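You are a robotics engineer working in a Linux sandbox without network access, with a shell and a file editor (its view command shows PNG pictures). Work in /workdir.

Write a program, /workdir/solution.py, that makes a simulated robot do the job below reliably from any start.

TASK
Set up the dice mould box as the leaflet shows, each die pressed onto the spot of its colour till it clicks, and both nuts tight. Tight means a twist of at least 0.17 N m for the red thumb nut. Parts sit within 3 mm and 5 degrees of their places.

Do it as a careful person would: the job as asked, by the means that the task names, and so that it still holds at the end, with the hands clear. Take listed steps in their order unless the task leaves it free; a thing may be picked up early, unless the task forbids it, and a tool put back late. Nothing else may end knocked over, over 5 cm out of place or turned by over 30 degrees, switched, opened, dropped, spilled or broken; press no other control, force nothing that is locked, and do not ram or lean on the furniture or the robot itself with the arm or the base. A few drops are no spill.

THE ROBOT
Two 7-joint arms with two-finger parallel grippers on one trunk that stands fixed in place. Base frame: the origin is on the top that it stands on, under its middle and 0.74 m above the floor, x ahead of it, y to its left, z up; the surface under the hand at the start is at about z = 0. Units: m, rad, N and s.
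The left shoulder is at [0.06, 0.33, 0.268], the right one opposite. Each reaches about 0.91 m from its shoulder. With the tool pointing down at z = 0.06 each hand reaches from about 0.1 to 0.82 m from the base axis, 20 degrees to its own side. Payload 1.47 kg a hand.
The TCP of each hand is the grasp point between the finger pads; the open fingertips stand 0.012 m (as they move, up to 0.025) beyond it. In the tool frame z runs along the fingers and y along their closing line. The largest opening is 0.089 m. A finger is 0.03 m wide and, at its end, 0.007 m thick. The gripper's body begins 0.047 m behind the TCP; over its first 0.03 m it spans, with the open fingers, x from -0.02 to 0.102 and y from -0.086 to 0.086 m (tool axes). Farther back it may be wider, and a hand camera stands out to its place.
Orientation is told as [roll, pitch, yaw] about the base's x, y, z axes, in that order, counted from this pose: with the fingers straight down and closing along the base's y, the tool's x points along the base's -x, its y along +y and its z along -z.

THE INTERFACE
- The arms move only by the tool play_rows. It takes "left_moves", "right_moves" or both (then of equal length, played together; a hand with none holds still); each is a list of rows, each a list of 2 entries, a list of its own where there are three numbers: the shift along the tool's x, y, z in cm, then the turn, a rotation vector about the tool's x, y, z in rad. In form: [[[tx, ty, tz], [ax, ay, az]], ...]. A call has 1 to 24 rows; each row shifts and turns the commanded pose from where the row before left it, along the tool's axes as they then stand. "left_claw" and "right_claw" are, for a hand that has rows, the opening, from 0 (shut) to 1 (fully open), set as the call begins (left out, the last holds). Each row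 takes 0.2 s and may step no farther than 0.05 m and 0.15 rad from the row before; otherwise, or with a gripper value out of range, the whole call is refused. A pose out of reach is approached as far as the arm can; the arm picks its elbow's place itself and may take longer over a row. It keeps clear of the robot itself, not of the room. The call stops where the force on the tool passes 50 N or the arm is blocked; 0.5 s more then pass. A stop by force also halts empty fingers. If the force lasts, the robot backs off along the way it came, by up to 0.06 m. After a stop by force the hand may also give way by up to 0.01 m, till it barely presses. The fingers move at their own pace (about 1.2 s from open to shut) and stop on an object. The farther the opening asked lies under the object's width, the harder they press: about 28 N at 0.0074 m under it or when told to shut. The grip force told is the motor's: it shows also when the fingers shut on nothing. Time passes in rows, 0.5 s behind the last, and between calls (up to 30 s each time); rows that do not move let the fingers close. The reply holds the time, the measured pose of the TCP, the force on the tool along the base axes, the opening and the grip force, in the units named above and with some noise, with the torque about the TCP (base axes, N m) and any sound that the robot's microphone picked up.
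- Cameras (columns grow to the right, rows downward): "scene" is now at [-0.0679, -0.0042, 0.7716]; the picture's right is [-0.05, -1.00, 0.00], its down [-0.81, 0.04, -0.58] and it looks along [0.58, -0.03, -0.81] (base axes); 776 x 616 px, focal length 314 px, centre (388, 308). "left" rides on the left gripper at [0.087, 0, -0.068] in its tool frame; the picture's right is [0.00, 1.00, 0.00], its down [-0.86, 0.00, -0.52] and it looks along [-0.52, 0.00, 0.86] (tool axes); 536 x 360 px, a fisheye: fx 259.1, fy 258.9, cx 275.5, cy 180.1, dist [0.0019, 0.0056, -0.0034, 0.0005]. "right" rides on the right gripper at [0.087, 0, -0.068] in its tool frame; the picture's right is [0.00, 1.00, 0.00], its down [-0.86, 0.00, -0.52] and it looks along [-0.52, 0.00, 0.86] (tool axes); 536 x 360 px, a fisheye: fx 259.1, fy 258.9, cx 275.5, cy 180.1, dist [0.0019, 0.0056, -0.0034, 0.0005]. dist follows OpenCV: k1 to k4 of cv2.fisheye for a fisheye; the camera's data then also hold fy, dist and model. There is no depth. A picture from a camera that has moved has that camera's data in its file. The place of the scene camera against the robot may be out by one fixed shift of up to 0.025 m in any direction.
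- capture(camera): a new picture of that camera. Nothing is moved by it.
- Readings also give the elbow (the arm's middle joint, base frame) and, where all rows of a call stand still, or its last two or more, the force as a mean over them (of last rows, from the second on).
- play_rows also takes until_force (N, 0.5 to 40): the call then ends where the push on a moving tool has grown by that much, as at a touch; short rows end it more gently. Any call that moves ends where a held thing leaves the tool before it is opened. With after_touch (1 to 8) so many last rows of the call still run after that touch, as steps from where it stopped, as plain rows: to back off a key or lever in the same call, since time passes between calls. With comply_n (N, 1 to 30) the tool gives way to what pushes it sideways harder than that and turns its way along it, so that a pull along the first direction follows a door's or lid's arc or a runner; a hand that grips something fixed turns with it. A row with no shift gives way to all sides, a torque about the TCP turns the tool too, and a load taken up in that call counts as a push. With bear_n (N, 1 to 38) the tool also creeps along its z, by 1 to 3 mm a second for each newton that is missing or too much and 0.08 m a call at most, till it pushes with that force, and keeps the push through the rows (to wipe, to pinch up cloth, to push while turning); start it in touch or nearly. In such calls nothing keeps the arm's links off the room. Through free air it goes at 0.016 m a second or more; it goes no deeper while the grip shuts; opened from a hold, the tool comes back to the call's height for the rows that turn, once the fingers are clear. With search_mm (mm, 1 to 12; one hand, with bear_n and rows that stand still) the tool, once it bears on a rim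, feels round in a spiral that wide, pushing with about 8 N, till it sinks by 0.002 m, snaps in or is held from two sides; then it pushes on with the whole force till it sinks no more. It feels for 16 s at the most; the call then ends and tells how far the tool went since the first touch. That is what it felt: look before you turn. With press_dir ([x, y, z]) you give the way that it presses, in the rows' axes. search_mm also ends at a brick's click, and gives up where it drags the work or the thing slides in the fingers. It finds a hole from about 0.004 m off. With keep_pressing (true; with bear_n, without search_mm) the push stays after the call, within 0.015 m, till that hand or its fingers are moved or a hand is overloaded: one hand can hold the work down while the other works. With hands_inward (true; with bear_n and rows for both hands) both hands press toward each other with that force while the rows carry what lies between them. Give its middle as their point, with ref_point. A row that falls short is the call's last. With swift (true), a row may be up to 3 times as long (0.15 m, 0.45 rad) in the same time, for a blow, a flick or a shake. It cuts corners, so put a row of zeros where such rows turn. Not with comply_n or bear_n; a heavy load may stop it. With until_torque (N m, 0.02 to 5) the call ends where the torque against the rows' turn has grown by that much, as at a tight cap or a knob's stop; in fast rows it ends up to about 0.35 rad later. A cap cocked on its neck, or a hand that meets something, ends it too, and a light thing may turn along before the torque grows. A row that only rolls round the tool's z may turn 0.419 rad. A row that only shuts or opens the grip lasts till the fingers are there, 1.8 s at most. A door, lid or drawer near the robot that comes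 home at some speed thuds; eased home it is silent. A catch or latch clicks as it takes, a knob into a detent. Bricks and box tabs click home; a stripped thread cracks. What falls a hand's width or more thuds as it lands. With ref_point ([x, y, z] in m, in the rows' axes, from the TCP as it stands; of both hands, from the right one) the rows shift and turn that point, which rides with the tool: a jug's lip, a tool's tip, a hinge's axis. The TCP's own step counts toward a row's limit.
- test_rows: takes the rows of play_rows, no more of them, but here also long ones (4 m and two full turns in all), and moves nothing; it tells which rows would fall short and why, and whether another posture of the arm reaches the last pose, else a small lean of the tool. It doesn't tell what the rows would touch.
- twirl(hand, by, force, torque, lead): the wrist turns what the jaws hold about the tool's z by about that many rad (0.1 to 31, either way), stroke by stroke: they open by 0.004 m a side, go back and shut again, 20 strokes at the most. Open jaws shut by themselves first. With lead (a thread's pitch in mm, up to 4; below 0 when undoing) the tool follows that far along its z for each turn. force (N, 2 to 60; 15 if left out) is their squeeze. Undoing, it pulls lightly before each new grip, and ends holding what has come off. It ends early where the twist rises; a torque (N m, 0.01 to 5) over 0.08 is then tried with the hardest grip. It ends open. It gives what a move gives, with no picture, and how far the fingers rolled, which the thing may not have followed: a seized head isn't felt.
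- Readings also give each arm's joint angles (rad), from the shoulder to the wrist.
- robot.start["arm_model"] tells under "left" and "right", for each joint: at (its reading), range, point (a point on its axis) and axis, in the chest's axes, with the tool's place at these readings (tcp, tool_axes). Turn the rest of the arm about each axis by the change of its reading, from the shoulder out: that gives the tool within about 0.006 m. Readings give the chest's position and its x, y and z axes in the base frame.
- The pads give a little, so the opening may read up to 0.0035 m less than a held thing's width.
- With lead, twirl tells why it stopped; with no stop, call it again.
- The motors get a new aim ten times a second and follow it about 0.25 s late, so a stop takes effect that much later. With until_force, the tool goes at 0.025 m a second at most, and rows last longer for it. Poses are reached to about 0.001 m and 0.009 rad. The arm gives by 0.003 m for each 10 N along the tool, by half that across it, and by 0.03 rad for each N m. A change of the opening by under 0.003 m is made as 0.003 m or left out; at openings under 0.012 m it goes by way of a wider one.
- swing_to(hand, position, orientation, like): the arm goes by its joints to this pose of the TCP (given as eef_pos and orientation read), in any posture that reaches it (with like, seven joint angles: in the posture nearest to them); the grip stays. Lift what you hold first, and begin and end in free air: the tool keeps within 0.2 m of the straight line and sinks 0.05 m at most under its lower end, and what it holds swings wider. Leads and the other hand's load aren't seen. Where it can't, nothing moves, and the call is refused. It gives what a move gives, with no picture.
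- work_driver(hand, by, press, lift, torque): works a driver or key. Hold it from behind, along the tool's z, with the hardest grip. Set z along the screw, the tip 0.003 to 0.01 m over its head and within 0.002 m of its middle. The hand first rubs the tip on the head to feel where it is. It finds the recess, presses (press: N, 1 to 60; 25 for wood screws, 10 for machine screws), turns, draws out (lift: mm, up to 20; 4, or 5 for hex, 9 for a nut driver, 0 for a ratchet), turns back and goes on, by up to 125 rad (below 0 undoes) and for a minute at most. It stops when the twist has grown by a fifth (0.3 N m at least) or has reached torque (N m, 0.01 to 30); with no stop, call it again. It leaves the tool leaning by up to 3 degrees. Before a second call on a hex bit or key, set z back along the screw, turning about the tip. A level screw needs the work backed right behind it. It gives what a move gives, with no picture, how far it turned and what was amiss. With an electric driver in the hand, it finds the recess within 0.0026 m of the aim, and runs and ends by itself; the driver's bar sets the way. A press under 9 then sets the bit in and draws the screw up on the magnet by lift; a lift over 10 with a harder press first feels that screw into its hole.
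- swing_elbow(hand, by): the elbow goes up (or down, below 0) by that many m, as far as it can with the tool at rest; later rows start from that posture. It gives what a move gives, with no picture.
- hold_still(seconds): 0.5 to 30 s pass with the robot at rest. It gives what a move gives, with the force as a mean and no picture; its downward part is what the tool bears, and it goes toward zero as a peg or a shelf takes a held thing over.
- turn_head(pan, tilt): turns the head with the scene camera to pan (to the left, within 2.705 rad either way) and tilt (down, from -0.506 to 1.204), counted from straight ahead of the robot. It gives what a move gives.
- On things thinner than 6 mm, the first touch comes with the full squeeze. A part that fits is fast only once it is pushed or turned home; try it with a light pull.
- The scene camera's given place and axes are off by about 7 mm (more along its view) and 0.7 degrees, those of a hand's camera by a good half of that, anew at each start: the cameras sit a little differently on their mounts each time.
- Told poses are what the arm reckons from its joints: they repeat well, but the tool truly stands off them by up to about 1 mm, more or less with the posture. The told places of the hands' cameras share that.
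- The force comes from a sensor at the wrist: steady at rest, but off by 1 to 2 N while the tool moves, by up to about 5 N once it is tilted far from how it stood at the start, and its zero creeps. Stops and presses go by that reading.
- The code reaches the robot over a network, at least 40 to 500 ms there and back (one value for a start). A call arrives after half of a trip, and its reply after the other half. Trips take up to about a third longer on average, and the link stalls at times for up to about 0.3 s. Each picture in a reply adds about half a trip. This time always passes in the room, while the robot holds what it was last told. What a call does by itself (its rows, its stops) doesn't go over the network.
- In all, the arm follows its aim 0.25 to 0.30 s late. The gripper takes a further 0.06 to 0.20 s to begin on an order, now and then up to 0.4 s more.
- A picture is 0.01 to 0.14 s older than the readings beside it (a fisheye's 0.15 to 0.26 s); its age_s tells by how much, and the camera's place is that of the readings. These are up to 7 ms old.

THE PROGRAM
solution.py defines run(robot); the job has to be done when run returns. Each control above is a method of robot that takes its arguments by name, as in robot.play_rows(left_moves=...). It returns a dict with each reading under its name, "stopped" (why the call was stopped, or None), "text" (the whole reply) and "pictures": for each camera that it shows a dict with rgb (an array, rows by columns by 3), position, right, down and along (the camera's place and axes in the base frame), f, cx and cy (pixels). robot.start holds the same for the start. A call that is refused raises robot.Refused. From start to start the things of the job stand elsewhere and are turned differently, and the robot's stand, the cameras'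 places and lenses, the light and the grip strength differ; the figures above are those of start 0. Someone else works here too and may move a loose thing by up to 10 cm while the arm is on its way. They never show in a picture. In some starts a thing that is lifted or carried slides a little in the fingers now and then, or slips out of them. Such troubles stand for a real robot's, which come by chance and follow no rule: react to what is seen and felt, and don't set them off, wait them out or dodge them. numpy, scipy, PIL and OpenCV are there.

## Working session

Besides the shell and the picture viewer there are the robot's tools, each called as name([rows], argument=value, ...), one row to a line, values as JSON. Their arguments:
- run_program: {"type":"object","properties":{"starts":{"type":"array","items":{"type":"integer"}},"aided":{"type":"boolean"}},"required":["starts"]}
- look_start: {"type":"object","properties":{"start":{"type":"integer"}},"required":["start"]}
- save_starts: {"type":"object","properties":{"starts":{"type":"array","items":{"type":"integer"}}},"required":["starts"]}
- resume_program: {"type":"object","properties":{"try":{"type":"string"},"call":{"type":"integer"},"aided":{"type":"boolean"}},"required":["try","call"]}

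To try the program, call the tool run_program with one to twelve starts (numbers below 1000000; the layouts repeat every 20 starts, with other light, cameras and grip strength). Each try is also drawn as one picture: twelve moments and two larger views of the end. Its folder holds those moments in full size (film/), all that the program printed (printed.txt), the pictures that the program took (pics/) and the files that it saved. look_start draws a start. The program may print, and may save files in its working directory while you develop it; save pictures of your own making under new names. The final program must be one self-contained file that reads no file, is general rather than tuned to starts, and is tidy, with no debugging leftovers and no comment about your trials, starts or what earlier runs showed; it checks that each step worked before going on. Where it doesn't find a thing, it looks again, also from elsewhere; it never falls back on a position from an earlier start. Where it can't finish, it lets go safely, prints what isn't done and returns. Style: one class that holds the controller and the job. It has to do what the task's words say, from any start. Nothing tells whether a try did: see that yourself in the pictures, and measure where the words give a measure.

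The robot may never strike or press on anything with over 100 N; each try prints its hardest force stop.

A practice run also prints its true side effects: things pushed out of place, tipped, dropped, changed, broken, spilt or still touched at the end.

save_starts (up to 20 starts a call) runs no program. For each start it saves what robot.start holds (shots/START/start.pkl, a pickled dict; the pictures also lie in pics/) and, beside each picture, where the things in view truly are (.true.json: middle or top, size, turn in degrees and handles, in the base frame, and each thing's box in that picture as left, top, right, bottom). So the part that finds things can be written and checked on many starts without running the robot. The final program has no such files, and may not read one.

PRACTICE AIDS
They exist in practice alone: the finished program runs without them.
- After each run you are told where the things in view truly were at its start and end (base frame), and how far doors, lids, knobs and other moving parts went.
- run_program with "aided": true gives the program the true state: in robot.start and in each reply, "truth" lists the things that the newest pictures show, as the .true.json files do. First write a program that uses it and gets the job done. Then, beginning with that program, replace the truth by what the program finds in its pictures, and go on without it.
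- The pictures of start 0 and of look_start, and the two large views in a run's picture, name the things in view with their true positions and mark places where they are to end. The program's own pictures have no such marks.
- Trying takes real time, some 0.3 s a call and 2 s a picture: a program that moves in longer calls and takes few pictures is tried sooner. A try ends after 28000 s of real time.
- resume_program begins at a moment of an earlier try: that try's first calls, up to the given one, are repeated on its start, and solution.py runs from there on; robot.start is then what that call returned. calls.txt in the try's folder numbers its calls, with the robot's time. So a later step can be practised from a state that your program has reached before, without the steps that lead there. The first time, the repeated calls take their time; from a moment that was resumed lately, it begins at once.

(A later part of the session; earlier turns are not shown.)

run_program(starts=[0,11,14,18], aided=true)

```text
start 0: the program ran to its end; ended at 1568 s after 744 calls; force stops 0; side effects: none; picture: runs/019_start0/film.png
truly, at the start (base frame, m): mould base middle [0.526, 0.01, 0.044], turned -150.0 degrees; grooved post middle [0.364, 0.166, 0.029], turned 78.0 degrees; grooved post middle [0.596, 0.255, 0.029], turned -12.0 degrees; grooved post middle [0.338, 0.214, 0.029], turned 29.0 degrees; grooved post middle [0.541, 0.184, 0.029], turned -93.0 degrees; long acrylic wall middle [0.433, 0.275, 0.03], turned 89.0 degrees; long acrylic wall middle [0.489, 0.274, 0.03], turned 89.0 degrees; short acrylic wall middle [0.436, 0.41, 0.03], turned 89.0 degrees; short acrylic wall middle [0.492, 0.409, 0.03], turned 89.0 degrees; clamp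 frame middle [0.435, -0.3, 0.005], turned 88.0 degrees; red four-sided die middle [0.336, -0.128, 0.006], turned 6.0 degrees; orange six-sided die middle [0.613, -0.339, 0.01], turned -174.0 degrees; yellow eight-sided die middle [0.528, -0.232, 0.009], turned 177.0 degrees; green ten-sided die middle [0.664, -0.368, 0.01], turned -130.0 degrees; pink percentile die middle [0.552, -0.325, 0.01], turned -15.0 degrees; blue twelve-sided die middle [0.566, -0.173, 0.01], turned 177.0 degrees
truly, at the end (base frame, m): mould base middle [0.521, 0.012, 0.044], turned -150.0 degrees; grooved post middle [0.434, 0.014, 0.036], turned 30.0 degrees; grooved post middle [0.565, 0.088, 0.035], turned -60.0 degrees; grooved post middle [0.609, 0.01, 0.035], turned 30.0 degrees; grooved post middle [0.479, -0.064, 0.035], turned -150.0 degrees; long acrylic wall middle [0.5, 0.052, 0.039], turned 30.0 degrees; long acrylic wall middle [0.544, -0.026, 0.039], turned -150.0 degrees; short acrylic wall middle [0.587, 0.049, 0.039], turned 119.0 degrees; short acrylic wall middle [0.457, -0.025, 0.039], turned -60.0 degrees; clamp frame middle [0.521, 0.013, 0.069], turned -150.0 degrees; red four-sided die middle [0.571, 0.021, 0.03], turned 39.0 degrees; orange six-sided die middle [0.544, 0.005, 0.035], turned -137.0 degrees; yellow eight-sided die middle [0.516, -0.011, 0.033], turned 147.0 degrees; green ten-sided die middle [0.489, -0.027, 0.033], turned -157.0 degrees; pink percentile die middle [0.543, 0.043, 0.033], turned -84.0 degrees; blue twelve-sided die middle [0.514, 0.026, 0.033], turned 155.0 degrees
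Setback: stopped in row 4 (left hand): the held thing left the tool; the commanded pose is now the measured one
Setback: the base is not where it was
Done.
t=1568 calls=744 pics=110 cpu=51

start 11: the program ran to its end; ended at 1521 s after 909 calls; force stops 0; side effects: none; picture: runs/019_start11/film.png
truly, at the start (base frame, m): mould base middle [0.552, -0.134, 0.044], turned -35.0 degrees; grooved post middle [0.353, 0.013, 0.029], turned 111.0 degrees; grooved post middle [0.361, 0.072, 0.029], turned 137.0 degrees; grooved post middle [0.542, 0.366, 0.029], turned 22.0 degrees; grooved post middle [0.572, 0.262, 0.029], turned 5.0 degrees; long acrylic wall middle [0.452, 0.15, 0.03], turned 90.0 degrees; long acrylic wall middle [0.508, 0.15, 0.03], turned 90.0 degrees; short acrylic wall middle [0.452, 0.285, 0.03], turned 90.0 degrees; short acrylic wall middle [0.508, 0.285, 0.03], turned 90.0 degrees; clamp frame middle [0.43, -0.39, 0.005], turned 90.0 degrees; red four-sided die middle [0.366, -0.15, 0.006], turned -11.0 degrees; orange six-sided die middle [0.62, -0.49, 0.01], turned -74.0 degrees; yellow eight-sided die middle [0.609, -0.33, 0.009], turned -127.0 degrees; green ten-sided die middle [0.459, -0.557, 0.01], turned -41.0 degrees; pink percentile die middle [0.248, -0.319, 0.01], turned -79.0 degrees; blue twelve-sided die middle [0.327, -0.231, 0.01], turned 129.0 degrees
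truly, at the end (base frame, m): mould base middle [0.552, -0.134, 0.044], turned -35.0 degrees; grooved post middle [0.639, -0.14, 0.036], turned 145.0 degrees; grooved post middle [0.587, -0.214, 0.036], turned 145.0 degrees; grooved post middle [0.516, -0.054, 0.036], turned 55.0 degrees; grooved post middle [0.464, -0.128, 0.036], turned -35.0 degrees; long acrylic wall middle [0.578, -0.097, 0.039], turned 145.0 degrees; long acrylic wall middle [0.525, -0.17, 0.039], turned 145.0 degrees; short acrylic wall middle [0.452, 0.285, 0.03], turned 90.0 degrees; short acrylic wall middle [0.508, 0.285, 0.03], turned 90.0 degrees; clamp frame middle [0.43, -0.39, 0.005], turned 90.0 degrees; red four-sided die middle [0.523, -0.094, 0.03], turned 152.0 degrees; orange six-sided die middle [0.549, -0.11, 0.035], turned 157.0 degrees; yellow eight-sided die middle [0.575, -0.129, 0.033], turned -98.0 degrees; green ten-sided die middle [0.601, -0.147, 0.033], turned -91.0 degrees; pink percentile die middle [0.515, -0.128, 0.033], turned -163.0 degrees; blue twelve-sided die middle [0.543, -0.147, 0.033], turned 147.0 degrees
Setback: stopped in row 14 (right hand): the arm was blocked (arm near the robot's body); the commanded pose is now the measured one
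Setback: the fingers met something
Setback: the fingers met something
Setback: the fingers met something
Setback: the fingers met something
Setback: stopped in row 23 (right hand): the arm was blocked (upper arm on something outside); the commanded pose is now the measured one
Setback: no short wall part is in reach
Not done: the short wall part, the short wall part, the frame part, the nut part, the nut part, tightening the nuts.
t=1521 calls=909 pics=165 cpu=98

start 14: the program ran to its end; ended at 3884 s after 2407 calls; force stops 0; side effects: none; picture: runs/019_start14/film.png
truly, at the start (base frame, m): mould base middle [0.495, 0.087, 0.044], turned -120.0 degrees; grooved post middle [0.649, 0.404, 0.029], turned -160.0 degrees; grooved post middle [0.394, 0.272, 0.029], turned 149.0 degrees; grooved post middle [0.609, 0.261, 0.029], turned 52.0 degrees; grooved post middle [0.338, 0.36, 0.029], turned 179.0 degrees; long acrylic wall middle [0.452, 0.35, 0.03], turned 90.0 degrees; long acrylic wall middle [0.508, 0.35, 0.03], turned 90.0 degrees; short acrylic wall middle [0.452, 0.485, 0.03], turned 90.0 degrees; short acrylic wall middle [0.508, 0.485, 0.03], turned 90.0 degrees; clamp frame middle [0.43, -0.19, 0.005], turned 90.0 degrees; red four-sided die middle [0.548, -0.368, 0.006], turned -43.0 degrees; orange six-sided die middle [0.653, -0.024, 0.01], turned 10.0 degrees; yellow eight-sided die middle [0.54, -0.099, 0.009], turned 29.0 degrees; green ten-sided die middle [0.621, -0.203, 0.01], turned 172.0 degrees; pink percentile die middle [0.646, 0.061, 0.01], turned 107.0 degrees; blue twelve-sided die middle [0.348, -0.129, 0.01], turned -179.0 degrees
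truly, at the end (base frame, m): mould base middle [0.501, 0.062, 0.044], turned -131.0 degrees; grooved post middle [0.584, 0.088, 0.036], turned 139.0 degrees; grooved post middle [0.485, -0.024, 0.036], turned 138.0 degrees; grooved post middle [0.517, 0.148, 0.036], turned 49.0 degrees; grooved post middle [0.417, 0.036, 0.036], turned 138.0 degrees; long acrylic wall middle [0.534, 0.032, 0.039], turned -132.0 degrees; long acrylic wall middle [0.572, -0.07, 0.002], turned 91.0 degrees; short acrylic wall middle [0.451, 0.007, 0.039], turned -41.0 degrees; short acrylic wall middle [0.452, 0.126, 0.01], turned 49.0 degrees; clamp frame middle [0.427, -0.189, 0.005], turned 91.0 degrees; red four-sided die middle [0.545, 0.087, 0.03], turned -3.0 degrees; orange six-sided die middle [0.525, 0.062, 0.035], turned 46.0 degrees; yellow eight-sided die middle [0.503, 0.038, 0.033], turned 165.0 degrees; green ten-sided die middle [0.482, 0.014, 0.033], turned -108.0 degrees; pink percentile die middle [0.511, 0.098, 0.033], turned 131.0 degrees; blue twelve-sided die middle [0.489, 0.072, 0.033], turned 120.0 degrees
Setback: the base is not where it was
Setback: the short wall part does not go into its seat
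Setback: the short wall part does not go into its seat
Setback: the short wall part does not go into its seat
Setback: the short wall part does not go into its seat
Setback: the short wall part does not go into its seat
Setback: the short wall part does not go into its seat
Setback: the short wall part does not go into its seat
Setback: the short wall part does not go into its seat
Setback: the short wall part does not go into its seat
Not done: the short wall part, the frame part, the nut part, the nut part, tightening the nuts.
t=3884 calls=2407 pics=352 cpu=129

start 18: the program ran to its end; ended at 150 s after 94 calls; force stops 0; side effects: mb die10 is still touched; picture: runs/019_start18/film.png
truly, at the start (base frame, m): mould base middle [0.479, 0.205, 0.044], turned 157.0 degrees; grooved post middle [0.331, -0.017, 0.029], turned 85.0 degrees; grooved post middle [0.806, 0.388, 0.029], turned -164.0 degrees; grooved post middle [0.757, 0.396, 0.029], turned -40.0 degrees; grooved post middle [0.582, 0.602, 0.029], turned 45.0 degrees; long acrylic wall middle [0.602, 0.449, 0.03], turned 38.0 degrees; long acrylic wall middle [0.637, 0.405, 0.03], turned 38.0 degrees; short acrylic wall middle [0.708, 0.533, 0.03], turned 38.0 degrees; short acrylic wall middle [0.743, 0.489, 0.03], turned 38.0 degrees; clamp frame middle [0.231, 0.076, 0.005], turned 34.0 degrees; red four-sided die middle [0.149, -0.117, 0.006], turned -109.0 degrees; orange six-sided die middle [0.39, 0.376, 0.01], turned -96.0 degrees; yellow eight-sided die middle [0.292, -0.09, 0.009], turned 91.0 degrees; green ten-sided die middle [0.104, 0.233, 0.01], turned -145.0 degrees; pink percentile die middle [0.041, 0.166, 0.01], turned 110.0 degrees; blue twelve-sided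 die middle [0.132, -0.229, 0.01], turned 102.0 degrees
truly, at the end (base frame, m): mould base middle [0.479, 0.205, 0.044], turned 157.0 degrees; grooved post middle [0.331, -0.017, 0.029], turned 85.0 degrees; grooved post middle [0.806, 0.388, 0.029], turned -164.0 degrees; grooved post middle [0.757, 0.396, 0.029], turned -40.0 degrees; grooved post middle [0.582, 0.602, 0.029], turned 45.0 degrees; long acrylic wall middle [0.602, 0.449, 0.03], turned 38.0 degrees; long acrylic wall middle [0.637, 0.405, 0.03], turned 38.0 degrees; short acrylic wall middle [0.708, 0.533, 0.03], turned 38.0 degrees; short acrylic wall middle [0.743, 0.489, 0.03], turned 38.0 degrees; clamp frame middle [0.231, 0.076, 0.005], turned 34.0 degrees; red four-sided die middle [0.149, -0.117, 0.006], turned -109.0 degrees; orange six-sided die middle [0.39, 0.376, 0.01], turned -96.0 degrees; yellow eight-sided die middle [0.292, -0.09, 0.009], turned 91.0 degrees; green ten-sided die middle [0.103, 0.233, 0.067], turned -146.0 degrees; pink percentile die middle [0.041, 0.166, 0.01], turned 110.0 degrees; blue twelve-sided die middle [0.132, -0.229, 0.01], turned 102.0 degrees
Setback: the arm falls short of its way
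Setback: the arm falls short of its way
Setback: the arm falls short of its way
Setback: the arm falls short of its way
Setback: the arm falls short of its way
Setback: the arm falls short of its way
Setback: the arm falls short of its way
Setback: the arm falls short of its way
Setback: the arm falls short of its way
Setback: the arm falls short of its way
Setback: the arm falls short of its way
Setback: the arm falls short of its way
Setback: the arm falls short of its way
Not done: the green part, the yellow part, the orange part, the red part, the purple part, the blue part, the pink part, the post part, the post part, the post part, the post part, the long wall part, the long wall part, the short wall part, the short wall part, the frame part, the nut part, the nut part, tightening the nuts.
t=150 calls=94 pics=23 cpu=20
```

View /workdir/runs/019_start0/film.png

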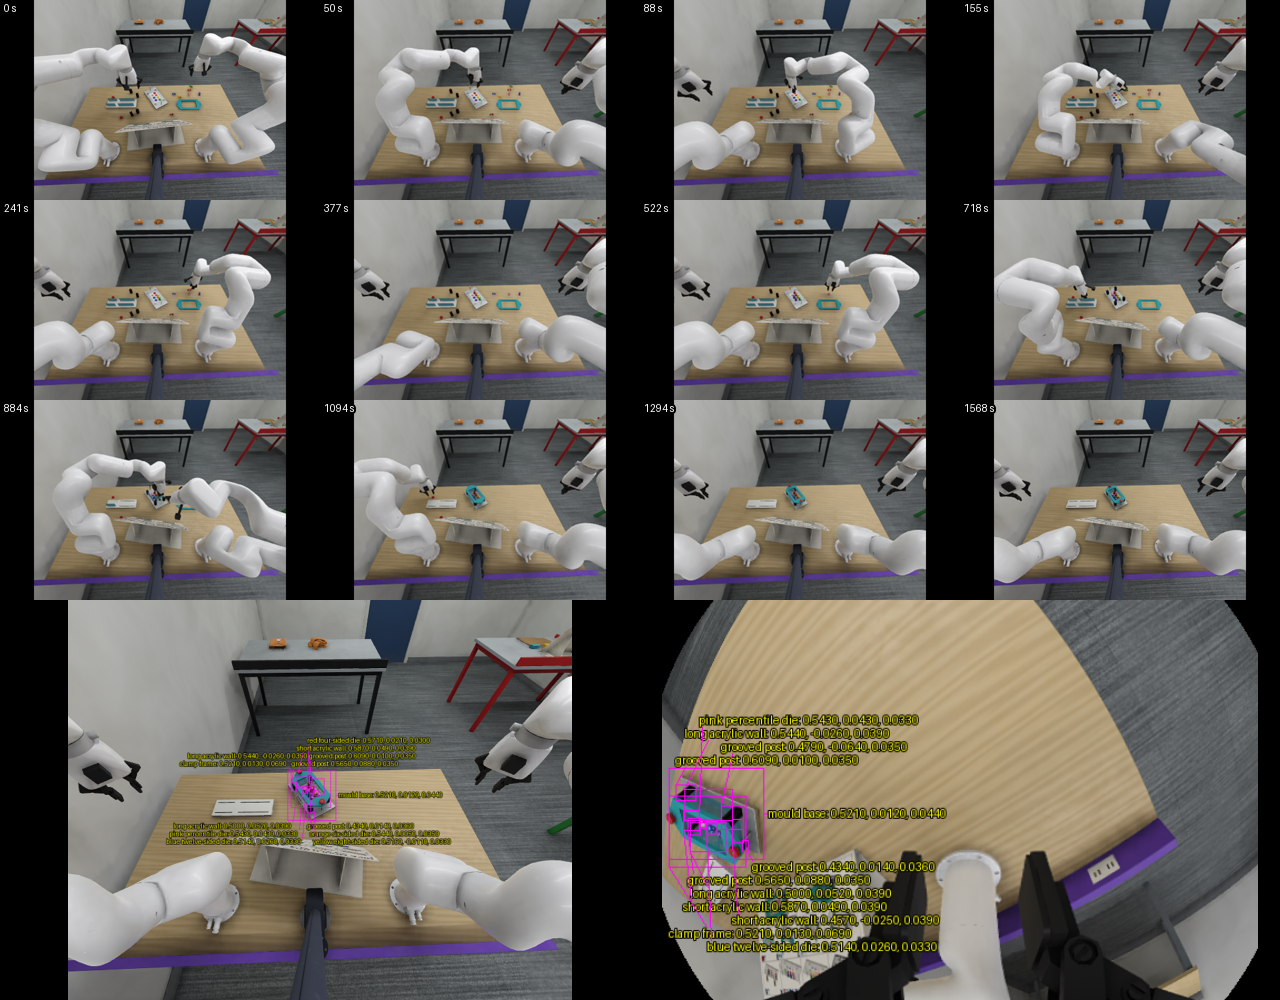

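```bash
cd /workdir && cat tmp/lg.sh tmp/ev.sh tmp/ld.py && ls runs/019_start0 && sh tmp/ev.sh 019_start0 | cut -c1-200 | head -150
```

```text
# usage: lg.sh run from to   (call numbers)
grep -v 'pic ' /workdir/runs/$1/log.txt | awk -v a=$2 -v b=$3 '$1>=a && $1<=b' | sed 's/play_ //; s/(.* hand): the force on the tool changed.* row.s line[^ ]*/TOUCH/; s/the force on the tool changed by as much as was asked; the commanded pose now.\{0,12\}/TOUCH/; s/stopped in//; s/it sank and bears again, or is held from two sides/SANK/; s/  */ /g' | cut -c1-${4:-150}
# usage: ev.sh run [pattern]
grep -v ' \. \|pic \|stock' /workdir/runs/$1/log.txt | grep "${2:-.}" | sed 's/  */ /g' | cut -c1-130
import pickle,json,time,sys,glob,copy
exec("".join(open('/workdir/dev/'+f).read() for f in ("geo.py","vis.py","parts.py","ctl.py","see.py","job.py")))
np.set_printoptions(precision=1,suppress=True,linewidth=190)
class Run:
    def __init__(s,name):
        s.name=name; s.V={}
        for f in sorted(glob.glob(f'/workdir/runs/{name}/views*.pkl')):
            with open(f,'rb') as fh:
                while True:
                    try: v=pickle.load(fh)
                    except EOFError: break
                    s.V[v[0]]=v
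        st=int(name.split('start')[1].split('_')[0])%20
        s.robot=Bag(start=pickle.load(open(f'/workdir/shots/{st}/start.pkl','rb')))
        s.job=MouldBoxJob(s.robot)
    def restore(s,n):
        _,h,d,now,state,truth=s.V[n]; j=s.job; state=copy.deepcopy(state)
        j.now=now; j.arms=state['arms']; j.steps=state['steps']; j.seats=[x for st in j.steps for x in st]
        [vars(x).setdefault('misses',0) for x in j.seats]; [vars(a).setdefault('retreat',None) for a in j.arms.values()]
        j.base,j.leaflet,j.rack=state['base'],state['leaflet'],state['rack']
        j.loose=state['loose']
        for t in j.loose: t.views=[]; t.rests=PARTS[t.kind].rests[t.ri] if t.ri is not None and t.ri<len(PARTS[t.kind].rests) else PARTS[t.kind].rests[0]
        s.truth=truth; return j
    def arm(s,n):
        _,h,d,now,state,truth=s.V[n]; j=s.job; j.now=now
        d=dict(d); d['rgb']=cv2.imdecode(d['rgb'],1)
        j.robot=Bag(hold_still=lambda seconds:now,capture=lambda camera:{**now,'pictures':{h:d}}); return h
    def cam(s,n):
        c=s.job.look(s.arm(n)); c.n=n; return c
    def true(s,n,name):
        return [t for t in s.V[n][5] or () if all(w in t['name'] for w in name.split())]
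    def pics(s,word):
        """picture numbers that precede log lines with a word"""
        out=[];last=0
        for l in open(f'/workdir/runs/{s.name}/log.txt'):
            w=l.split()
            if len(w)>3 and w[2]=='pic': last=int(w[3])
            elif len(w)>2 and w[2]==word: out.append((last,l.strip()))
        return out
def over(cam,things,k=1,crop=None):
    im=(cv2.resize(cam.rgb**.8*(.6+.4*cam.clear[...,None]),None,fx=k,fy=k,interpolation=cv2.INTER_CUBIC).clip(0,1)*255).astype('uint8')
    for sh,T in things:
        P=carry(T,sh.points);a,b,t=outline(cam,P,sh)
        for p in ((project(cam,P[a]+t*(P[b]-P[a]))+.5)*k-.5)[::2 if k==1 else 1]:
            i,j=int(round(p[1])),int(round(p[0]))
            if 0<=i<im.shape[0] and 0<=j<im.shape[1]: im[i,j]=(255,0,255)
    if crop is not None:
        c=project(cam,crop[0]);r=crop[1];x,y=int(np.clip(c[0],r,536-r)),int(np.clip(c[1],r,360-r))
        im=im[(y-r)*k:(y+r)*k,(x-r)*k:(x+r)*k]
    return np.ascontiguousarray(im)
def label(im,t):
    cv2.putText(im,t,(3,12),0,0.42,(0,0,0),3);cv2.putText(im,t,(3,12),0,0.42,(255,255,255),1);return im
def sheet(L,cols,f='/workdir/tmp/a.png'):
    h=max(i.shape[0] for i in L);w=max(i.shape[1] for i in L)
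    L=[np.pad(i,((0,h-i.shape[0]),(0,w-i.shape[1]),(0,0))) for i in L];L+=[L[0]*0]*(-len(L)%cols)
    cv2.imwrite(f,np.vstack([np.hstack(L[i:i+cols]) for i in range(0,len(L),cols)])[...,::-1])
def xyy(T): return None if T is None else np.r_[T[:2,3]*1e3,np.degrees(heading(T[:3,0]))]
calls.txt
film
film.png
log.txt
pics
printed.txt
solution.py
views0.pkl
views1.pkl
 0 0.0 get_ready
 54 70.0 eye left 6 [-3. 2.4 -2.5 -2. -2. 0.8 -1.9] [525.2 10.2 0. ] -149.82346345106566
 74 100.9 eye right 6 [-3.3 -4.7 6.2 0.2 7.4 -2.1 -4.5] [525.2 10.3 0. ] -149.80037941484906
 76 108.8 survey green 
 76 108.8 base True 0.93 [-0.1 -0.1 -0. ] 0.2
 76 108.8 fill green
 76 108.8 choose green right False 4.1 [ 651.3 -383.2 26.3] open 34
 79 124.5 inspect green 0.88 [-0.3 0.6 -0.1] truth [ 0.8 -0.8 -0.3]
 79 124.5 choose green right False 3.3 [ 651. -382.7 26.4] open 34
 82 130.1 meeting ('1.8', array([ 590. , -125.7, 42.8]), array([ 0. , 0.7, -0.7])) cpu 0.2
 82 130.1 hand_over right 
 85 134.5 load green 1 True 0.84 [ 0.4 -0.3 -0. 1.4 -12.8 -0.8] truth [ 0.2 -0.5 -0.3]
 89 140.9 load green 2 True 0.70 [ 0. 0. -0.2 -6.4 -1.9 -0.9]|0.70 [ 0. -0. -0.2 -6.2 -1.7 -0.4]|0.67 [ 5.4 -0.1 -5.9 -3.5 -8.1 0.
 97 159.0 put_in left green
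 100 163.5 base True 0.87 [ 0. -0. -0.] -1.3
 100 163.5 load green 1 True 0.70 [ 0. -0.1 0. -4.1 -7.8 1.1] truth [ 0.1 -0.5 -0.3]
 100 163.5 lower_in left 0.005
 103 169.7 lower_in -> True
 103 169.7 press left 20
 109 175.9 fill yellow
 109 175.9 choose yellow left False 4.1 [ 529.5 -211.4 26.5] open 34
 112 180.5 inspect yellow 0.78 [-0. -0.3 -0.9] truth [ 0.6 -0.2 0.4]
 112 180.5 choose yellow left False 3.7 [ 529.7 -211.7 26.4] open 34
 115 186.5 meeting ('1.6', array([ 300.7, -324.6, 44.7]), array([-0.3, -0.7, -0.7])) cpu 0.1
 115 186.5 hand_over left 
 118 191.7 load yellow 1 False 0.61 [ -2.8 0.4 -0. 44.8 -37.2 2.9] truth [ 1. 0.7 -0.7]
 122 196.4 load yellow 2 True 0.61 [ -1.9 0.6 -1.8 46.3 -50.4 -3. ]|0.62 [ -1.7 0.6 -2.2 46.4 -58.2 -0.6]|0.61 [ 4.1 0.8 -7.2 40.3
 131 216.7 put_in right yellow
 134 222.5 base True 0.95 [-0. 0.1 -0. ] 1.0
 134 222.5 load yellow 1 True 0.63 [ 0.5 -0.4 0. 8.5 10.7 9.9] truth [ 1. -0.8 0.6]
 134 222.5 lower_in right 0.005
 137 228.6 lower_in -> True
 137 228.6 press right 20
 144 236.0 fill orange
 144 236.0 choose orange right False 4.2 [ 614. -360.2 26.8] open 34
 147 240.0 inspect orange 0.83 [-0.3 0.1 -0.8] truth [ 1. -0.7 -0.7]
 147 240.0 choose orange right False 3.6 [ 613.9 -360.1 26.6] open 34
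 150 245.9 meeting ('1.6', array([ 590. , -126.5, 42.5]), array([ 0. , 0.7, -0.7])) cpu 0.1
 150 245.9 hand_over right 
 153 249.8 load orange 1 True 0.74 [ 0.4 -0.7 -0. 2.5 -81.9 0.2] truth [ 0.9 0.4 -0.7]
 157 257.1 load orange 2 True 0.73 [ -0.2 0.2 -0.4 -10.3 -12. -4.7]|0.74 [ -0.2 0.2 -0.4 -10.9 -12.4 -4.5]|0.74 [ 5.3 0.1 -6.2 -10
 167 274.1 put_in left orange
 170 279.1 base True 0.95 [-0.4 -0.2 -0. ] -1.4
 170 279.1 load orange 1 True 0.58 [ -0.3 0.1 -0. -42.1 25. -0.8] truth [1.1 0.8 0.3]
 170 279.1 lower_in left 0.005
 173 285.3 lower_in -> True
 173 285.3 press left 20
 180 293.4 feel_top left 0.00034492285724314897
 183 298.2 feel_top -> -0.0010000000000000009
 183 298.2 press left 36
 189 304.4 fill red
 189 304.4 choose red right False 4.5 [ 332.8 -144.9 27.3] open 34
 194 316.3 inspect red 0.61 [ 0.6 0.3 -0.2] truth [ 1.5 0.2 -1.5]
 194 316.3 choose red right False 3.4 [ 333.4 -144.6 27.2] open 34
 197 322.2 meeting ('1.6', array([ 290.3, -325.7, 45.7]), array([-0.3, 0.8, -0.6])) cpu 0.2
 197 322.2 hand_over right 
 200 327.6 load red 1 True 0.61 [ -0.2 -0.6 -0. -19.6 -12.6 5.8] truth [ 0.7 0.8 -0.4]
 205 337.0 load red 2 True 0.59 [ 0.7 0.2 -0.4 -34. 13.8 -24.3]|0.59 [ 0.7 0.2 -0.4 -34.6 13.9 -24.5]|0.60 [ 6.1 -3. -5.2 -20. 14.
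 212 350.1 put_in left red
 216 358.1 base True 0.90 [ 0.2 0.1 -0. ] -0.1
 216 358.1 load red 1 True 0.38 [ -0.1 0.9 -0. -57.9 -6.2 -0.4] truth [-0.6 -1.1 0.2]
 216 358.1 lower_in left 0.005
 218 363.3 lower_in -> True
 218 363.3 press left 20
 226 372.9 fill purple
 226 372.9 choose purple right False 3.6 [ 540.4 -425.9 26.2] open 34
 231 382.9 inspect purple 0.79 [ 0.1 0.9 -0.5] truth 
 231 382.9 choose purple right False 3.2 [ 540.4 -425.2 26.4] open 34
 234 389.0 meeting ('1.8', array([ 289.1, -375.2, 42.8]), array([-0.3, 0.7, -0.7])) cpu 0.3
 234 389.0 hand_over right 
 237 395.7 load purple 1 True 0.70 [ 0.5 -0.7 0. -7.4 5.2 0.9] truth 
 241 403.0 load purple 2 True 0.58 [ 0.2 -0.2 -0.3 10.3 15.4 6.2]|0.58 [ 0.2 -0.2 -0.3 11. 16.4 5.8]|0.40 [ 4.6 -1.7 -5.8 16.7 12.
 250 418.8 put_in left purple
 253 424.6 base True 0.95 [-0.1 0. -0. ] 0.6
 253 424.6 load purple 1 True 0.69 [ 0.6 0.2 0. -12.9 -19.7 9.4] truth 
 253 424.6 lower_in left 0.005
 257 432.2 lower_in -> True
 257 432.2 press left 20
 264 439.7 feel_top left 0.0015215391426503938
 267 445.0 feel_top -> -0.0007000000000000062
 267 445.0 press left 36
 274 452.4 fill blue
 274 452.4 choose blue right False 5.4 [ 564.1 -193.1 26.2] open 34
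 279 463.8 inspect blue 0.80 [ 0.1 0.2 -0. ] truth [0.9 0.2 0.6]
 279 463.8 choose blue right False 4.3 [ 564.1 -192.9 26.2] open 34
 282 469.8 meeting ('1.7', array([ 590. , -125.7, 43.9]), array([ 0. , 0.7, -0.7])) cpu 0.1
 282 469.8 hand_over right 
 285 473.9 load blue 1 True 0.89 [ -0.1 -0.1 0. -28.4 -3.6 -4.6] truth [ 0.6 -0.2 0.4]
 289 480.3 load blue 2 True 0.70 [ 0.5 0. -0.5 -6.9 18.8 -1.8]|0.70 [ 0.5 0. -0.5 -7.2 19.3 -1.9]|0.51 [ 5.1 0. -5.5 -7.7 -11.5 2.
 297 495.6 put_in left blue
 300 500.0 base True 0.95 [-0.2 -0.1 0. ] -0.2
 300 500.0 load blue 1 True 0.61 [ 0.7 0.1 0. 1.2 -42.9 23.3] truth [-0.4 -0.3 -0.1]
 300 500.0 lower_in left 0.005
 303 506.1 lower_in -> True
 303 506.1 press left 20
 310 513.8 fill pink
 310 513.8 choose pink right False 5.2 [ 569.9 -328.9 26.1] open 34
 315 523.4 inspect pink 0.52 [-0.2 1. -0.3] truth [ 1.6 -0.6 -0.2]
 315 523.4 choose pink right False 4.7 [ 569.4 -329.3 26.3] open 34
 318 529.3 meeting ('1.9', array([ 290. , -375.1, 73.4]), array([ 0. , 0.7, -0.7])) cpu 0.5
 318 529.3 hand_over right 
 321 534.6 load pink 1 False 0.02 [ 0.3 -0.2 0. -0. 2.4 3.5] truth [-0.7 -1. -0.5]
 325 542.1 load pink 2 True 0.37 [ 0.1 -0.1 -1. 24.7 6.9 -10.8]|0.36 [ 0.2 -0. -1.2 29.1 12.8 -12.6]|0.12 [ -1. 0. -0.9 4.7 -229.8
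 333 553.8 put_in left pink
 336 559.2 base True 0.93 [ 0. -0.1 0. ] 0.0
 336 559.2 load pink 1 True 0.69 [-0.3 0. -0. -5.4 2.7 -9.6] truth [-0.5 -0.3 -1.1]
 336 559.2 lower_in left 0.005
 340 582.8 lower_in -> True
 340 582.8 press left 20
 348 591.1 fill post
 348 591.1 choose post left True 0.3 [539.8 183.9 63.3] open 36
 351 593.8 inspect post 0.79 [ 0.3 -0.1 -0.2] truth [0.9 0.2 0.8]
 351 593.8 choose post left True 0.2 [540.1 183.8 63.1] open 36
 354 599.5 put_in left post
 357 604.2 base True 0.77 [0. 0.1 0. ] 0.2
 357 604.2 load post 1 True 0.75 [ 0.3 0.3 0. -4.2 -12. 1.1] truth [ 0.4 -0.5 0.1]
 357 604.2 lower_in left 0.007
 361 610.0 lower_in -> True
 363 612.6 feel_top left 0
 366 617.6 feel_top -> -0.0008999999999999841
 367 618.5 fill post
 367 618.5 choose post left True 0.5 [362.1 166.6 63.2] open 36
 370 622.1 inspect post 0.57 [ 0.9 -0.3 -0.1] truth [ 1. -0.3 0.8]
 370 622.1 choose post left True 0.3 [363. 166.3 63.1] open 36
 373 628.3 put_in left post
 376 632.0 base True 0.92 [-0.2 -0.4 -0. ] -0.3
 376 632.0 load post 1 True 0.80 [ 1. 0.3 0. -3.3 -23.8 1. ] truth [ 1. -0.4 0.4]
 376 632.0 lower_in left 0.007
 380 637.9 lower_in -> True
 382 640.4 feel_top left 0
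 385 645.2 feel_top -> -0.0007999999999999952
 386 646.1 fill post
 386 646.1 choose post left True 0.5 [337.8 214.6 63.3] open 36
 389 649.3 inspect post 0.73 [ 0.1 -0.4 -0.2] truth [ 0.1 -0.2 0.9]
 389 649.3 choose post left True 0.3 [337.9 214.2 63.1] open 36
 392 654.8 put_in left post
 395 659.9 base True 0.71 [-0.2 0.1 0. ] 0.1
 395 659.9 load post 1 True 0.77 [ -0.1 0. 0. 1.7 -13. -0.3] truth [ 0.4 -0.4 0.7]
 395 659.9 lower_in left 0.007
 401 673.8 lower_in -> True
 403 676.8 feel_top left 2.0404071961063752e-05
 406 681.8 feel_top -> -0.0007999999999999952
 407 682.8 fill post
 407 682.8 choose post left True 0.6 [595.7 255.1 63.3] open 36
 410 686.7 inspect post 0.80 [ 0.1 -0.7 -0.1] truth [0.2 0.7 0.8]
 410 686.7 choose post left True 0.2 [595.8 254.3 63.2] open 36
 413 692.4 put_in left post
 416 696.4 base True 0.92 [-0.6 0.1 0. ] 1.0
 416 696.4 load post 1 True 0.77 [ 0.1 0.1 -0. -1.1 -10.4 0.3] truth [ 1.1 -0.2 0.6]
 416 696.4 lower_in left 0.007
```

```bash
cd /workdir && sh tmp/ev.sh 019_start0 | awk '$1>=416' | cut -c1-150; sh tmp/lg.sh 019_start0 660 744 170 | grep -i 'twirl\|turn_nut'
```

```text
 416 696.4 base True 0.92 [-0.6 0.1 0. ] 1.0
 416 696.4 load post 1 True 0.77 [ 0.1 0.1 -0. -1.1 -10.4 0.3] truth [ 1.1 -0.2 0.6]
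 416 696.4 lower_in left 0.007
 420 702.9 lower_in -> True
 422 705.1 feel_top left 0
 425 710.0 feel_top -> -0.0008999999999999841
 426 710.9 fill long wall
 426 710.9 choose long wall left True 1.0 [488.5 274.1 64.7] open 20
 432 716.6 inspect long wall 0.85 [-0.2 0.5 -1.1] truth [ 0.8 -0.6 1.8]
 432 716.6 choose long wall left True 0.7 [488.2 274.6 63.6] open 20
 435 722.3 put_in left long wall
 438 729.1 base True 0.96 [0.1 0. 0. ] -1.0
 442 736.9 side 1 base 0.16 [-0.1 -0.4 0.2 0. -0.1 -0. ] cpu 0.6
 442 736.9 load long wall 2 True 0.79 [ 0.3 0.1 -2.2 4.6 -1.6 1.2]|0.80 [ 0.3 0.1 -2.4 4.3 0.9 0.8]|0.80 [ 0.2 0.1 -10.4 4.2 0.7 1
 442 736.9 slot_in left 0.05
 447 747.5 slot_in -> True
 449 750.2 feel_top left 0.000567794363194013
 452 755.2 feel_top -> -0.0014000000000000123
 453 756.2 fill long wall
 453 756.2 choose long wall left True 1.1 [432.3 275.7 64.8] open 20
 459 762.1 inspect long wall 0.79 [-0.4 -0.9 -0.9] truth [0.1 1.2 1.6]
 459 762.1 choose long wall left True 0.6 [431.9 274.8 63.8] open 20
 462 767.8 put_in left long wall
 463 769.1 !! put_in stopped in row 4 (left hand): the held thing left the tool; the commanded pose is now the measured one
 463 769.1 !! fill stopped in row 4 (left hand): the held thing left the tool; the commanded pose is now the measured one
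 463 769.1 free_hands
 466 774.7 survey long wall
 498 809.0 base True 0.40 [ 0.1 -0.1 -0. ] 1.4
 498 809.0 fill long wall
 498 809.0 choose long wall left True 1.2 [431.1 275.5 64.4] open 20
 504 818.8 inspect long wall 0.89 [ 0.2 -0.4 -0.8] truth [0.7 0.9 1.8]
 504 818.8 choose long wall left True 0.6 [431.3 275.1 63.6] open 20
 507 825.3 put_in left long wall
 510 829.4 base True 0.95 [-0. 0.5 -0. ] -1.3
 514 837.5 side 1 base 0.23 [ 0. -0.2 -0.3 -0.1 -0.1 0.2] cpu 0.5
 514 837.5 load long wall 2 True 0.78 [ 0.2 -0.3 -2.6 2.1 -4.8 -0.3]|0.78 [ 0.3 -0.3 -2.7 1.9 -6.1 -0.5]|0.78 [ 0.3 -0.3 -10.7 2.1
 514 837.5 slot_in left 0.05
 518 847.1 slot_in -> True
 520 849.8 feel_top left 0.0008675087546038407
 523 854.9 feel_top -> -0.0015000000000000013
 524 855.8 fill short wall
 524 855.8 choose short wall left True 2.0 [490.9 409.5 64.3] open 20
 530 862.0 inspect short wall 0.79 [ 0.2 -0.7 -0.6] truth [0.9 0.3 1.7]
 530 862.0 choose short wall left True 1.5 [491.1 408.7 63.7] open 20
 533 867.6 put_in left short wall
 537 875.5 base True 0.82 [-0. 0.4 -0. ] 1.9
 543 892.8 side 1 base 0.18 [-0. -0.2 -0.1 -0. 0. 0.2] cpu 0.6
 543 892.8 load short wall 2 True 0.69 [-0.5 0.3 -0.9 0.7 -0.3 2.8]|0.69 [-0.4 0.3 -1.6 0.3 -7.1 2.7]|0.68 [-0.5 0.3 -9.2 -0. -4. 
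 543 892.8 slot_in left 0.05
 547 901.9 slot_in -> True
 549 904.1 feel_top left 0
 552 909.2 feel_top -> -0.0016000000000000042
 553 910.2 fill short wall
 553 910.2 choose short wall left True 2.1 [435.1 411.3 64.6] open 20
 559 917.0 inspect short wall 0.80 [-2. -1.8 0.2] truth [0.9 0.5 0.5]
 559 917.0 choose short wall left True 1.6 [433.1 409.5 64.9] open 20
 562 922.4 put_in left short wall
 565 927.4 base True 0.73 [-0.3 -0.1 -0. ] -1.9
 571 945.0 side 1 base 0.24 [-0.6 0.1 -0.5 -0.1 -0.3 1. ] cpu 0.5
 571 945.0 load short wall 2 True 0.40 [ 0.5 0.2 0.6 -0.7 -0.8 1. ]|0.52 [ 0.1 0.3 6.1 -0. -43. 1.4]|0.49 [ 2.1 0.2 0.2 -1.3 -94.7
 571 945.0 slot_in left 0.05
 576 954.8 slot_in -> True
 578 957.1 feel_top left 0.0012243300310006283
 581 962.4 feel_top -> -0.00180000000000001
 582 963.4 fill frame
 582 963.4 choose frame left True 0.9 [ 387.6 -298.6 27.7] open 34
 585 968.2 inspect frame 0.86 [ 0. 0.5 -1. ] truth [ 0.6 -0.5 0.2]
 585 968.2 choose frame left True 0.4 [ 387.7 -298. 26.6] open 34
 588 974.1 put_in left frame
 592 981.7 base True 0.43 [ 0.4 -0.3 -0. ] 0.3
 592 981.7 load frame 1 True 0.31 [-0.1 -0.8 0. -0. -3.4 -0.9] truth [ 0.7 -0.7 -7.2]
 592 981.7 lower_in left 0.024
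 598 1006.9 lower_in -> False
 601 1009.3 base False 0.24 [0. 0. 0.] 0.0
 601 1009.3 !! put_in the base is not where it was
 601 1009.3 !! fill the base is not where it was
 601 1009.3 free_hands
 602 1010.9 set_down left
 607 1023.6 survey frame
 639 1058.8 base True 0.62 [-2.7 1.4 -0. ] -12.5
 639 1058.8 fill frame
 639 1058.8 choose frame left True 0.6 [244. 510.1 27.2] open 34
 642 1063.2 inspect frame 0.85 [ 0.3 -1.1 -0.4] truth [ 0.9 0.3 -0. ]
 642 1063.2 choose frame left True 0.3 [244.3 509. 26.8] open 34
 645 1069.8 put_in left frame
 648 1075.8 base True 0.47 [-0.3 0. -0. ] -0.7
 648 1075.8 load frame 1 True 0.80 [-0.3 0.4 -0.1 -9.1 2. -6.2] truth [0.7 0.9 0.6]
 648 1075.8 lower_in left 0.024
 653 1083.8 lower_in -> True
 659 1089.6 fill nut
 659 1089.6 choose nut left True 0.5 [539.7 426.4 27.7] open 41
 662 1094.5 inspect nut 0.58 [-0.6 -1.3 -0.1] truth 
 662 1094.5 choose nut left True 0.2 [539.1 425.1 27.6] open 41
 665 1100.4 put_in left nut
 668 1105.7 base True 0.71 [-0.1 0.5 0. ] -1.6
 668 1105.7 load nut 1 True 0.43 [-0.5 0.1 0. -0.3 -0.4 -0. ] truth 
 668 1105.7 lower_in left 0.008
 672 1111.9 lower_in -> True
 674 1114.5 feel_top left 0.00031816553660582447 0.012
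 677 1119.3 feel_top -> 0.0010328456995981478
 678 1120.3 fill nut
 678 1120.3 choose nut left True 0.5 [318.2 305.1 27.8] open 41
 681 1124.1 inspect nut 0.59 [-0.8 -0.5 -0.2] truth 
 681 1124.1 choose nut left True 0.1 [317.3 304.6 27.6] open 41
 684 1130.0 put_in left nut
 687 1134.8 base True 0.66 [-0.1 0.1 0. ] -1.2
 687 1134.8 load nut 1 True 0.43 [-0.7 0. -0. -0.1 -0.6 -0. ] truth 
 687 1134.8 lower_in left 0.008
 692 1143.0 lower_in -> True
 694 1145.7 feel_top left 0 0.012
 697 1150.2 feel_top -> 0.0007328456995981392
 698 1151.2 turn_nut nut 5.0
 710 1290.1 turn_nut -> (5.000011692174985, False)
 710 1290.1 turn_nut nut 9
 722 1464.8 turn_nut -> (6.15006531095702, True)
 722 1464.8 turn_nut nut 9
 731 1534.7 turn_nut -> (0.9250085292500958, True)
 731 1534.7 turn_nut nut 9
 742 1562.8 turn_nut -> (0.002705634032562221, True)
 742 1562.8 free_hands
 698 1151.2 turn_nut nut 5.0
 707 1227.8 . twirl r 0 by=19 force=15 orque=0.23 lead=1 [430.9 -38.8 105. ] F [0.1 0.3 0.2] w38.2 18.151
 708 1287.9 . twirl r 0 by=13 force=15 orque=0.23 lead=1 [431.2 -38.7 102.6] F [0. 0.1 0.1] w38.2 13.265
 710 1290.1 turn_nut -> (5.000011692174985, False)
 710 1290.1 turn_nut nut 9
 718 1367.1 . twirl l 0 by=19 force=15 orque=0.23 lead=1 [611.7 63.6 104.9] F [-0.2 0.6 -0.1] w38.2 18.85
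 719 1427.6 . twirl l 0 by=19 force=15 orque=0.23 lead=1 [611.3 64.3 103.1] F [-0.1 0.6 0. ] w38.2 15.533
 720 1462.6 . twirl l 0 by=19 force=15 orque=0.23 lead=1 [611.5 64.1 102.1] F [-0.1 0.6 0.1] w38.2 the twist at the wrist rose to the torque asked for 4.259
 722 1464.8 turn_nut -> (6.15006531095702, True)
 722 1464.8 turn_nut nut 9
 729 1532.3 . twirl r 0 by=19 force=15 orque=0.23 lead=1 [430.8 -39.1 101.1] F [0.3 0.3 0.1] w37.4 the twist at the wrist rose to the torque asked for 5.812
 731 1534.7 turn_nut -> (0.9250085292500958, True)
 731 1534.7 turn_nut nut 9
 740 1561.0 . twirl l 0 by=19 force=15 orque=0.23 lead=1 [611. 64.3 100.9] F [-0. 0.3 0.1] w38.2 the twist at the wrist rose to the torque asked for 0.017
 742 1562.8 turn_nut -> (0.002705634032562221, True)
```

```bash
cd /workdir && sh tmp/lg.sh 019_start18 60 94 200; tail -5 runs/019_start18/calls.txt
```

```text
 62 90.3 . r 10 _claw=0.67 [479.5 234.2 130.1] F [-0.4 0. 0.5] w60.4 
 65 95.4 . r 16 _claw=0.67 [461.1 182.1 120. ] F [-0.4 0. 0.2] w60.4 
 68 99.0 . r 8 _claw=0.67 [454.6 171.2 150.4] F [-0.6 0.1 0.4] w60.4 
 71 103.2 . r 10 _claw=0.67 [507.3 211.9 129.5] F [ 0. -0.5 -0.2] w60.4 
 73 104.3 eye right 6 [ 2.7 0. 1.1 -6.8 -4.8 2.5 -3.4] [479.6 205.5 0. ] 157.39811056142167
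 74 110.8 . r 24 [ 335.6 -422.5 308.3] F [-0.2 -0.4 -0.3] w60.4 
 75 112.8 . r 6 [ 305.4 -536.4 339.8] F [-0.1 -0.3 0.3] w60.4 
 75 112.8 survey green 
 75 112.8 base True 0.89 [-0.2 -0.1 -0. ] -0.4
 75 112.8 stock frame [231 76 5] 0.82 z1.0 | long wall [602 449 29] 0.73 z1.0 | long wall [-107 -288 2] 0.28 z-0.0 | short wall [707 532 30] 0.83 z1.0 | short wall [907 -48 2] 0.27 z0.0 | post [331 -1
 75 112.8 fill green
 75 112.8 choose green right False 12.2 [114.5 225.9 29.3] open 52
 76 129.8 . r 22 _claw=0.58 [130.5 219.7 76.3] F [ 1. -0.2 -0.5] w51.2 
 78 130.8 inspect green 0.88 [-0.4 0.2 -0.2] truth [ 0.2 0.1 -0.3]
 78 130.8 choose green right False 11.3 [114.1 226.2 29. ] open 53
 79 132.2 . r 1 _claw=0.59 [127.7 219.9 66. ] F [ 0.9 0.4 -0.4] w51.2 
 80 135.5 . r 13 force=5 [114.4 225.3 28.6] F [ 1. 0.2 -0.5] w51.2 
 81 136.9 . r 1 _claw=0 [114.6 226.3 28.5] F [ 1. 0.2 -0.4] w36.4 
 81 136.9 set_down right
 82 140.2 . r 24 [114.7 225.2 84. ] F [ 0.8 0. -0.7] w36.4 
 82 140.2 !! set_down the arm falls short of its way
 82 140.2 !! fill the arm falls short of its way
 82 140.2 free_hands
 83 141.0 . r 4 [114.5 225.4 85.1] F [ 0.9 0.4 -0.6] w36.4 
 83 141.0 !! free_hands the arm falls short of its way
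 83 141.0 free_hands
 84 141.8 . r 4 [114.5 225.4 85.1] F [ 1.1 0. -0.7] w36.4 
 84 141.8 !! free_hands the arm falls short of its way
 84 141.8 free_hands
 85 142.7 . r 4 [114.5 225.4 85.1] F [ 1. 0.1 -0.6] w36.0 
 85 142.7 !! free_hands the arm falls short of its way
 85 142.7 free_hands
 86 143.5 . r 4 [114.5 225.4 85.1] F [ 1.1 0.2 -0.8] w36.0 
 86 143.5 !! free_hands the arm falls short of its way
 86 143.5 free_hands
 87 144.4 . r 4 [114.5 225.4 85.1] F [ 0.8 0. -0.6] w36.0 
 87 144.4 !! free_hands the arm falls short of its way
 87 144.4 free_hands
 88 145.2 . r 4 [114.5 225.4 85.1] F [ 1.1 0.2 -0.7] w36.0 
 88 145.2 !! free_hands the arm falls short of its way
 88 145.2 free_hands
 89 146.0 . r 4 [114.5 225.4 85.1] F [ 1. 0.1 -0.8] w36.0 
 89 146.0 !! free_hands the arm falls short of its way
 89 146.0 free_hands
 90 146.9 . r 4 [114.5 225.4 85.1] F [ 0.7 0.1 -0.7] w36.0 
 90 146.9 !! free_hands the arm falls short of its way
 90 146.9 free_hands
 91 147.7 . r 4 [114.5 225.4 85.1] F [ 0.8 0.1 -0.5] w36.0 
 91 147.7 !! free_hands the arm falls short of its way
 91 147.7 free_hands
 92 148.6 . r 4 [114.5 225.4 85.1] F [ 0.9 0.1 -0.5] w36.0 
 92 148.6 !! free_hands the arm falls short of its way
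 92 148.6 free_hands
 93 149.4 . r 4 [114.5 225.4 85.1] F [ 0.9 0.3 -0.8] w36.0 
 93 149.4 !! free_hands the arm falls short of its way
 93 149.4 free_hands
 94 150.2 . r 4 [114.5 225.4 85.1] F [ 1. 0. -0.5] w36.0 
 94 150.2 !! free_hands the arm falls short of its way
90 146.9 s play_rows
91 147.7 s play_rows
92 148.6 s play_rows
93 149.4 s play_rows
94 150.2 s play_rows
```

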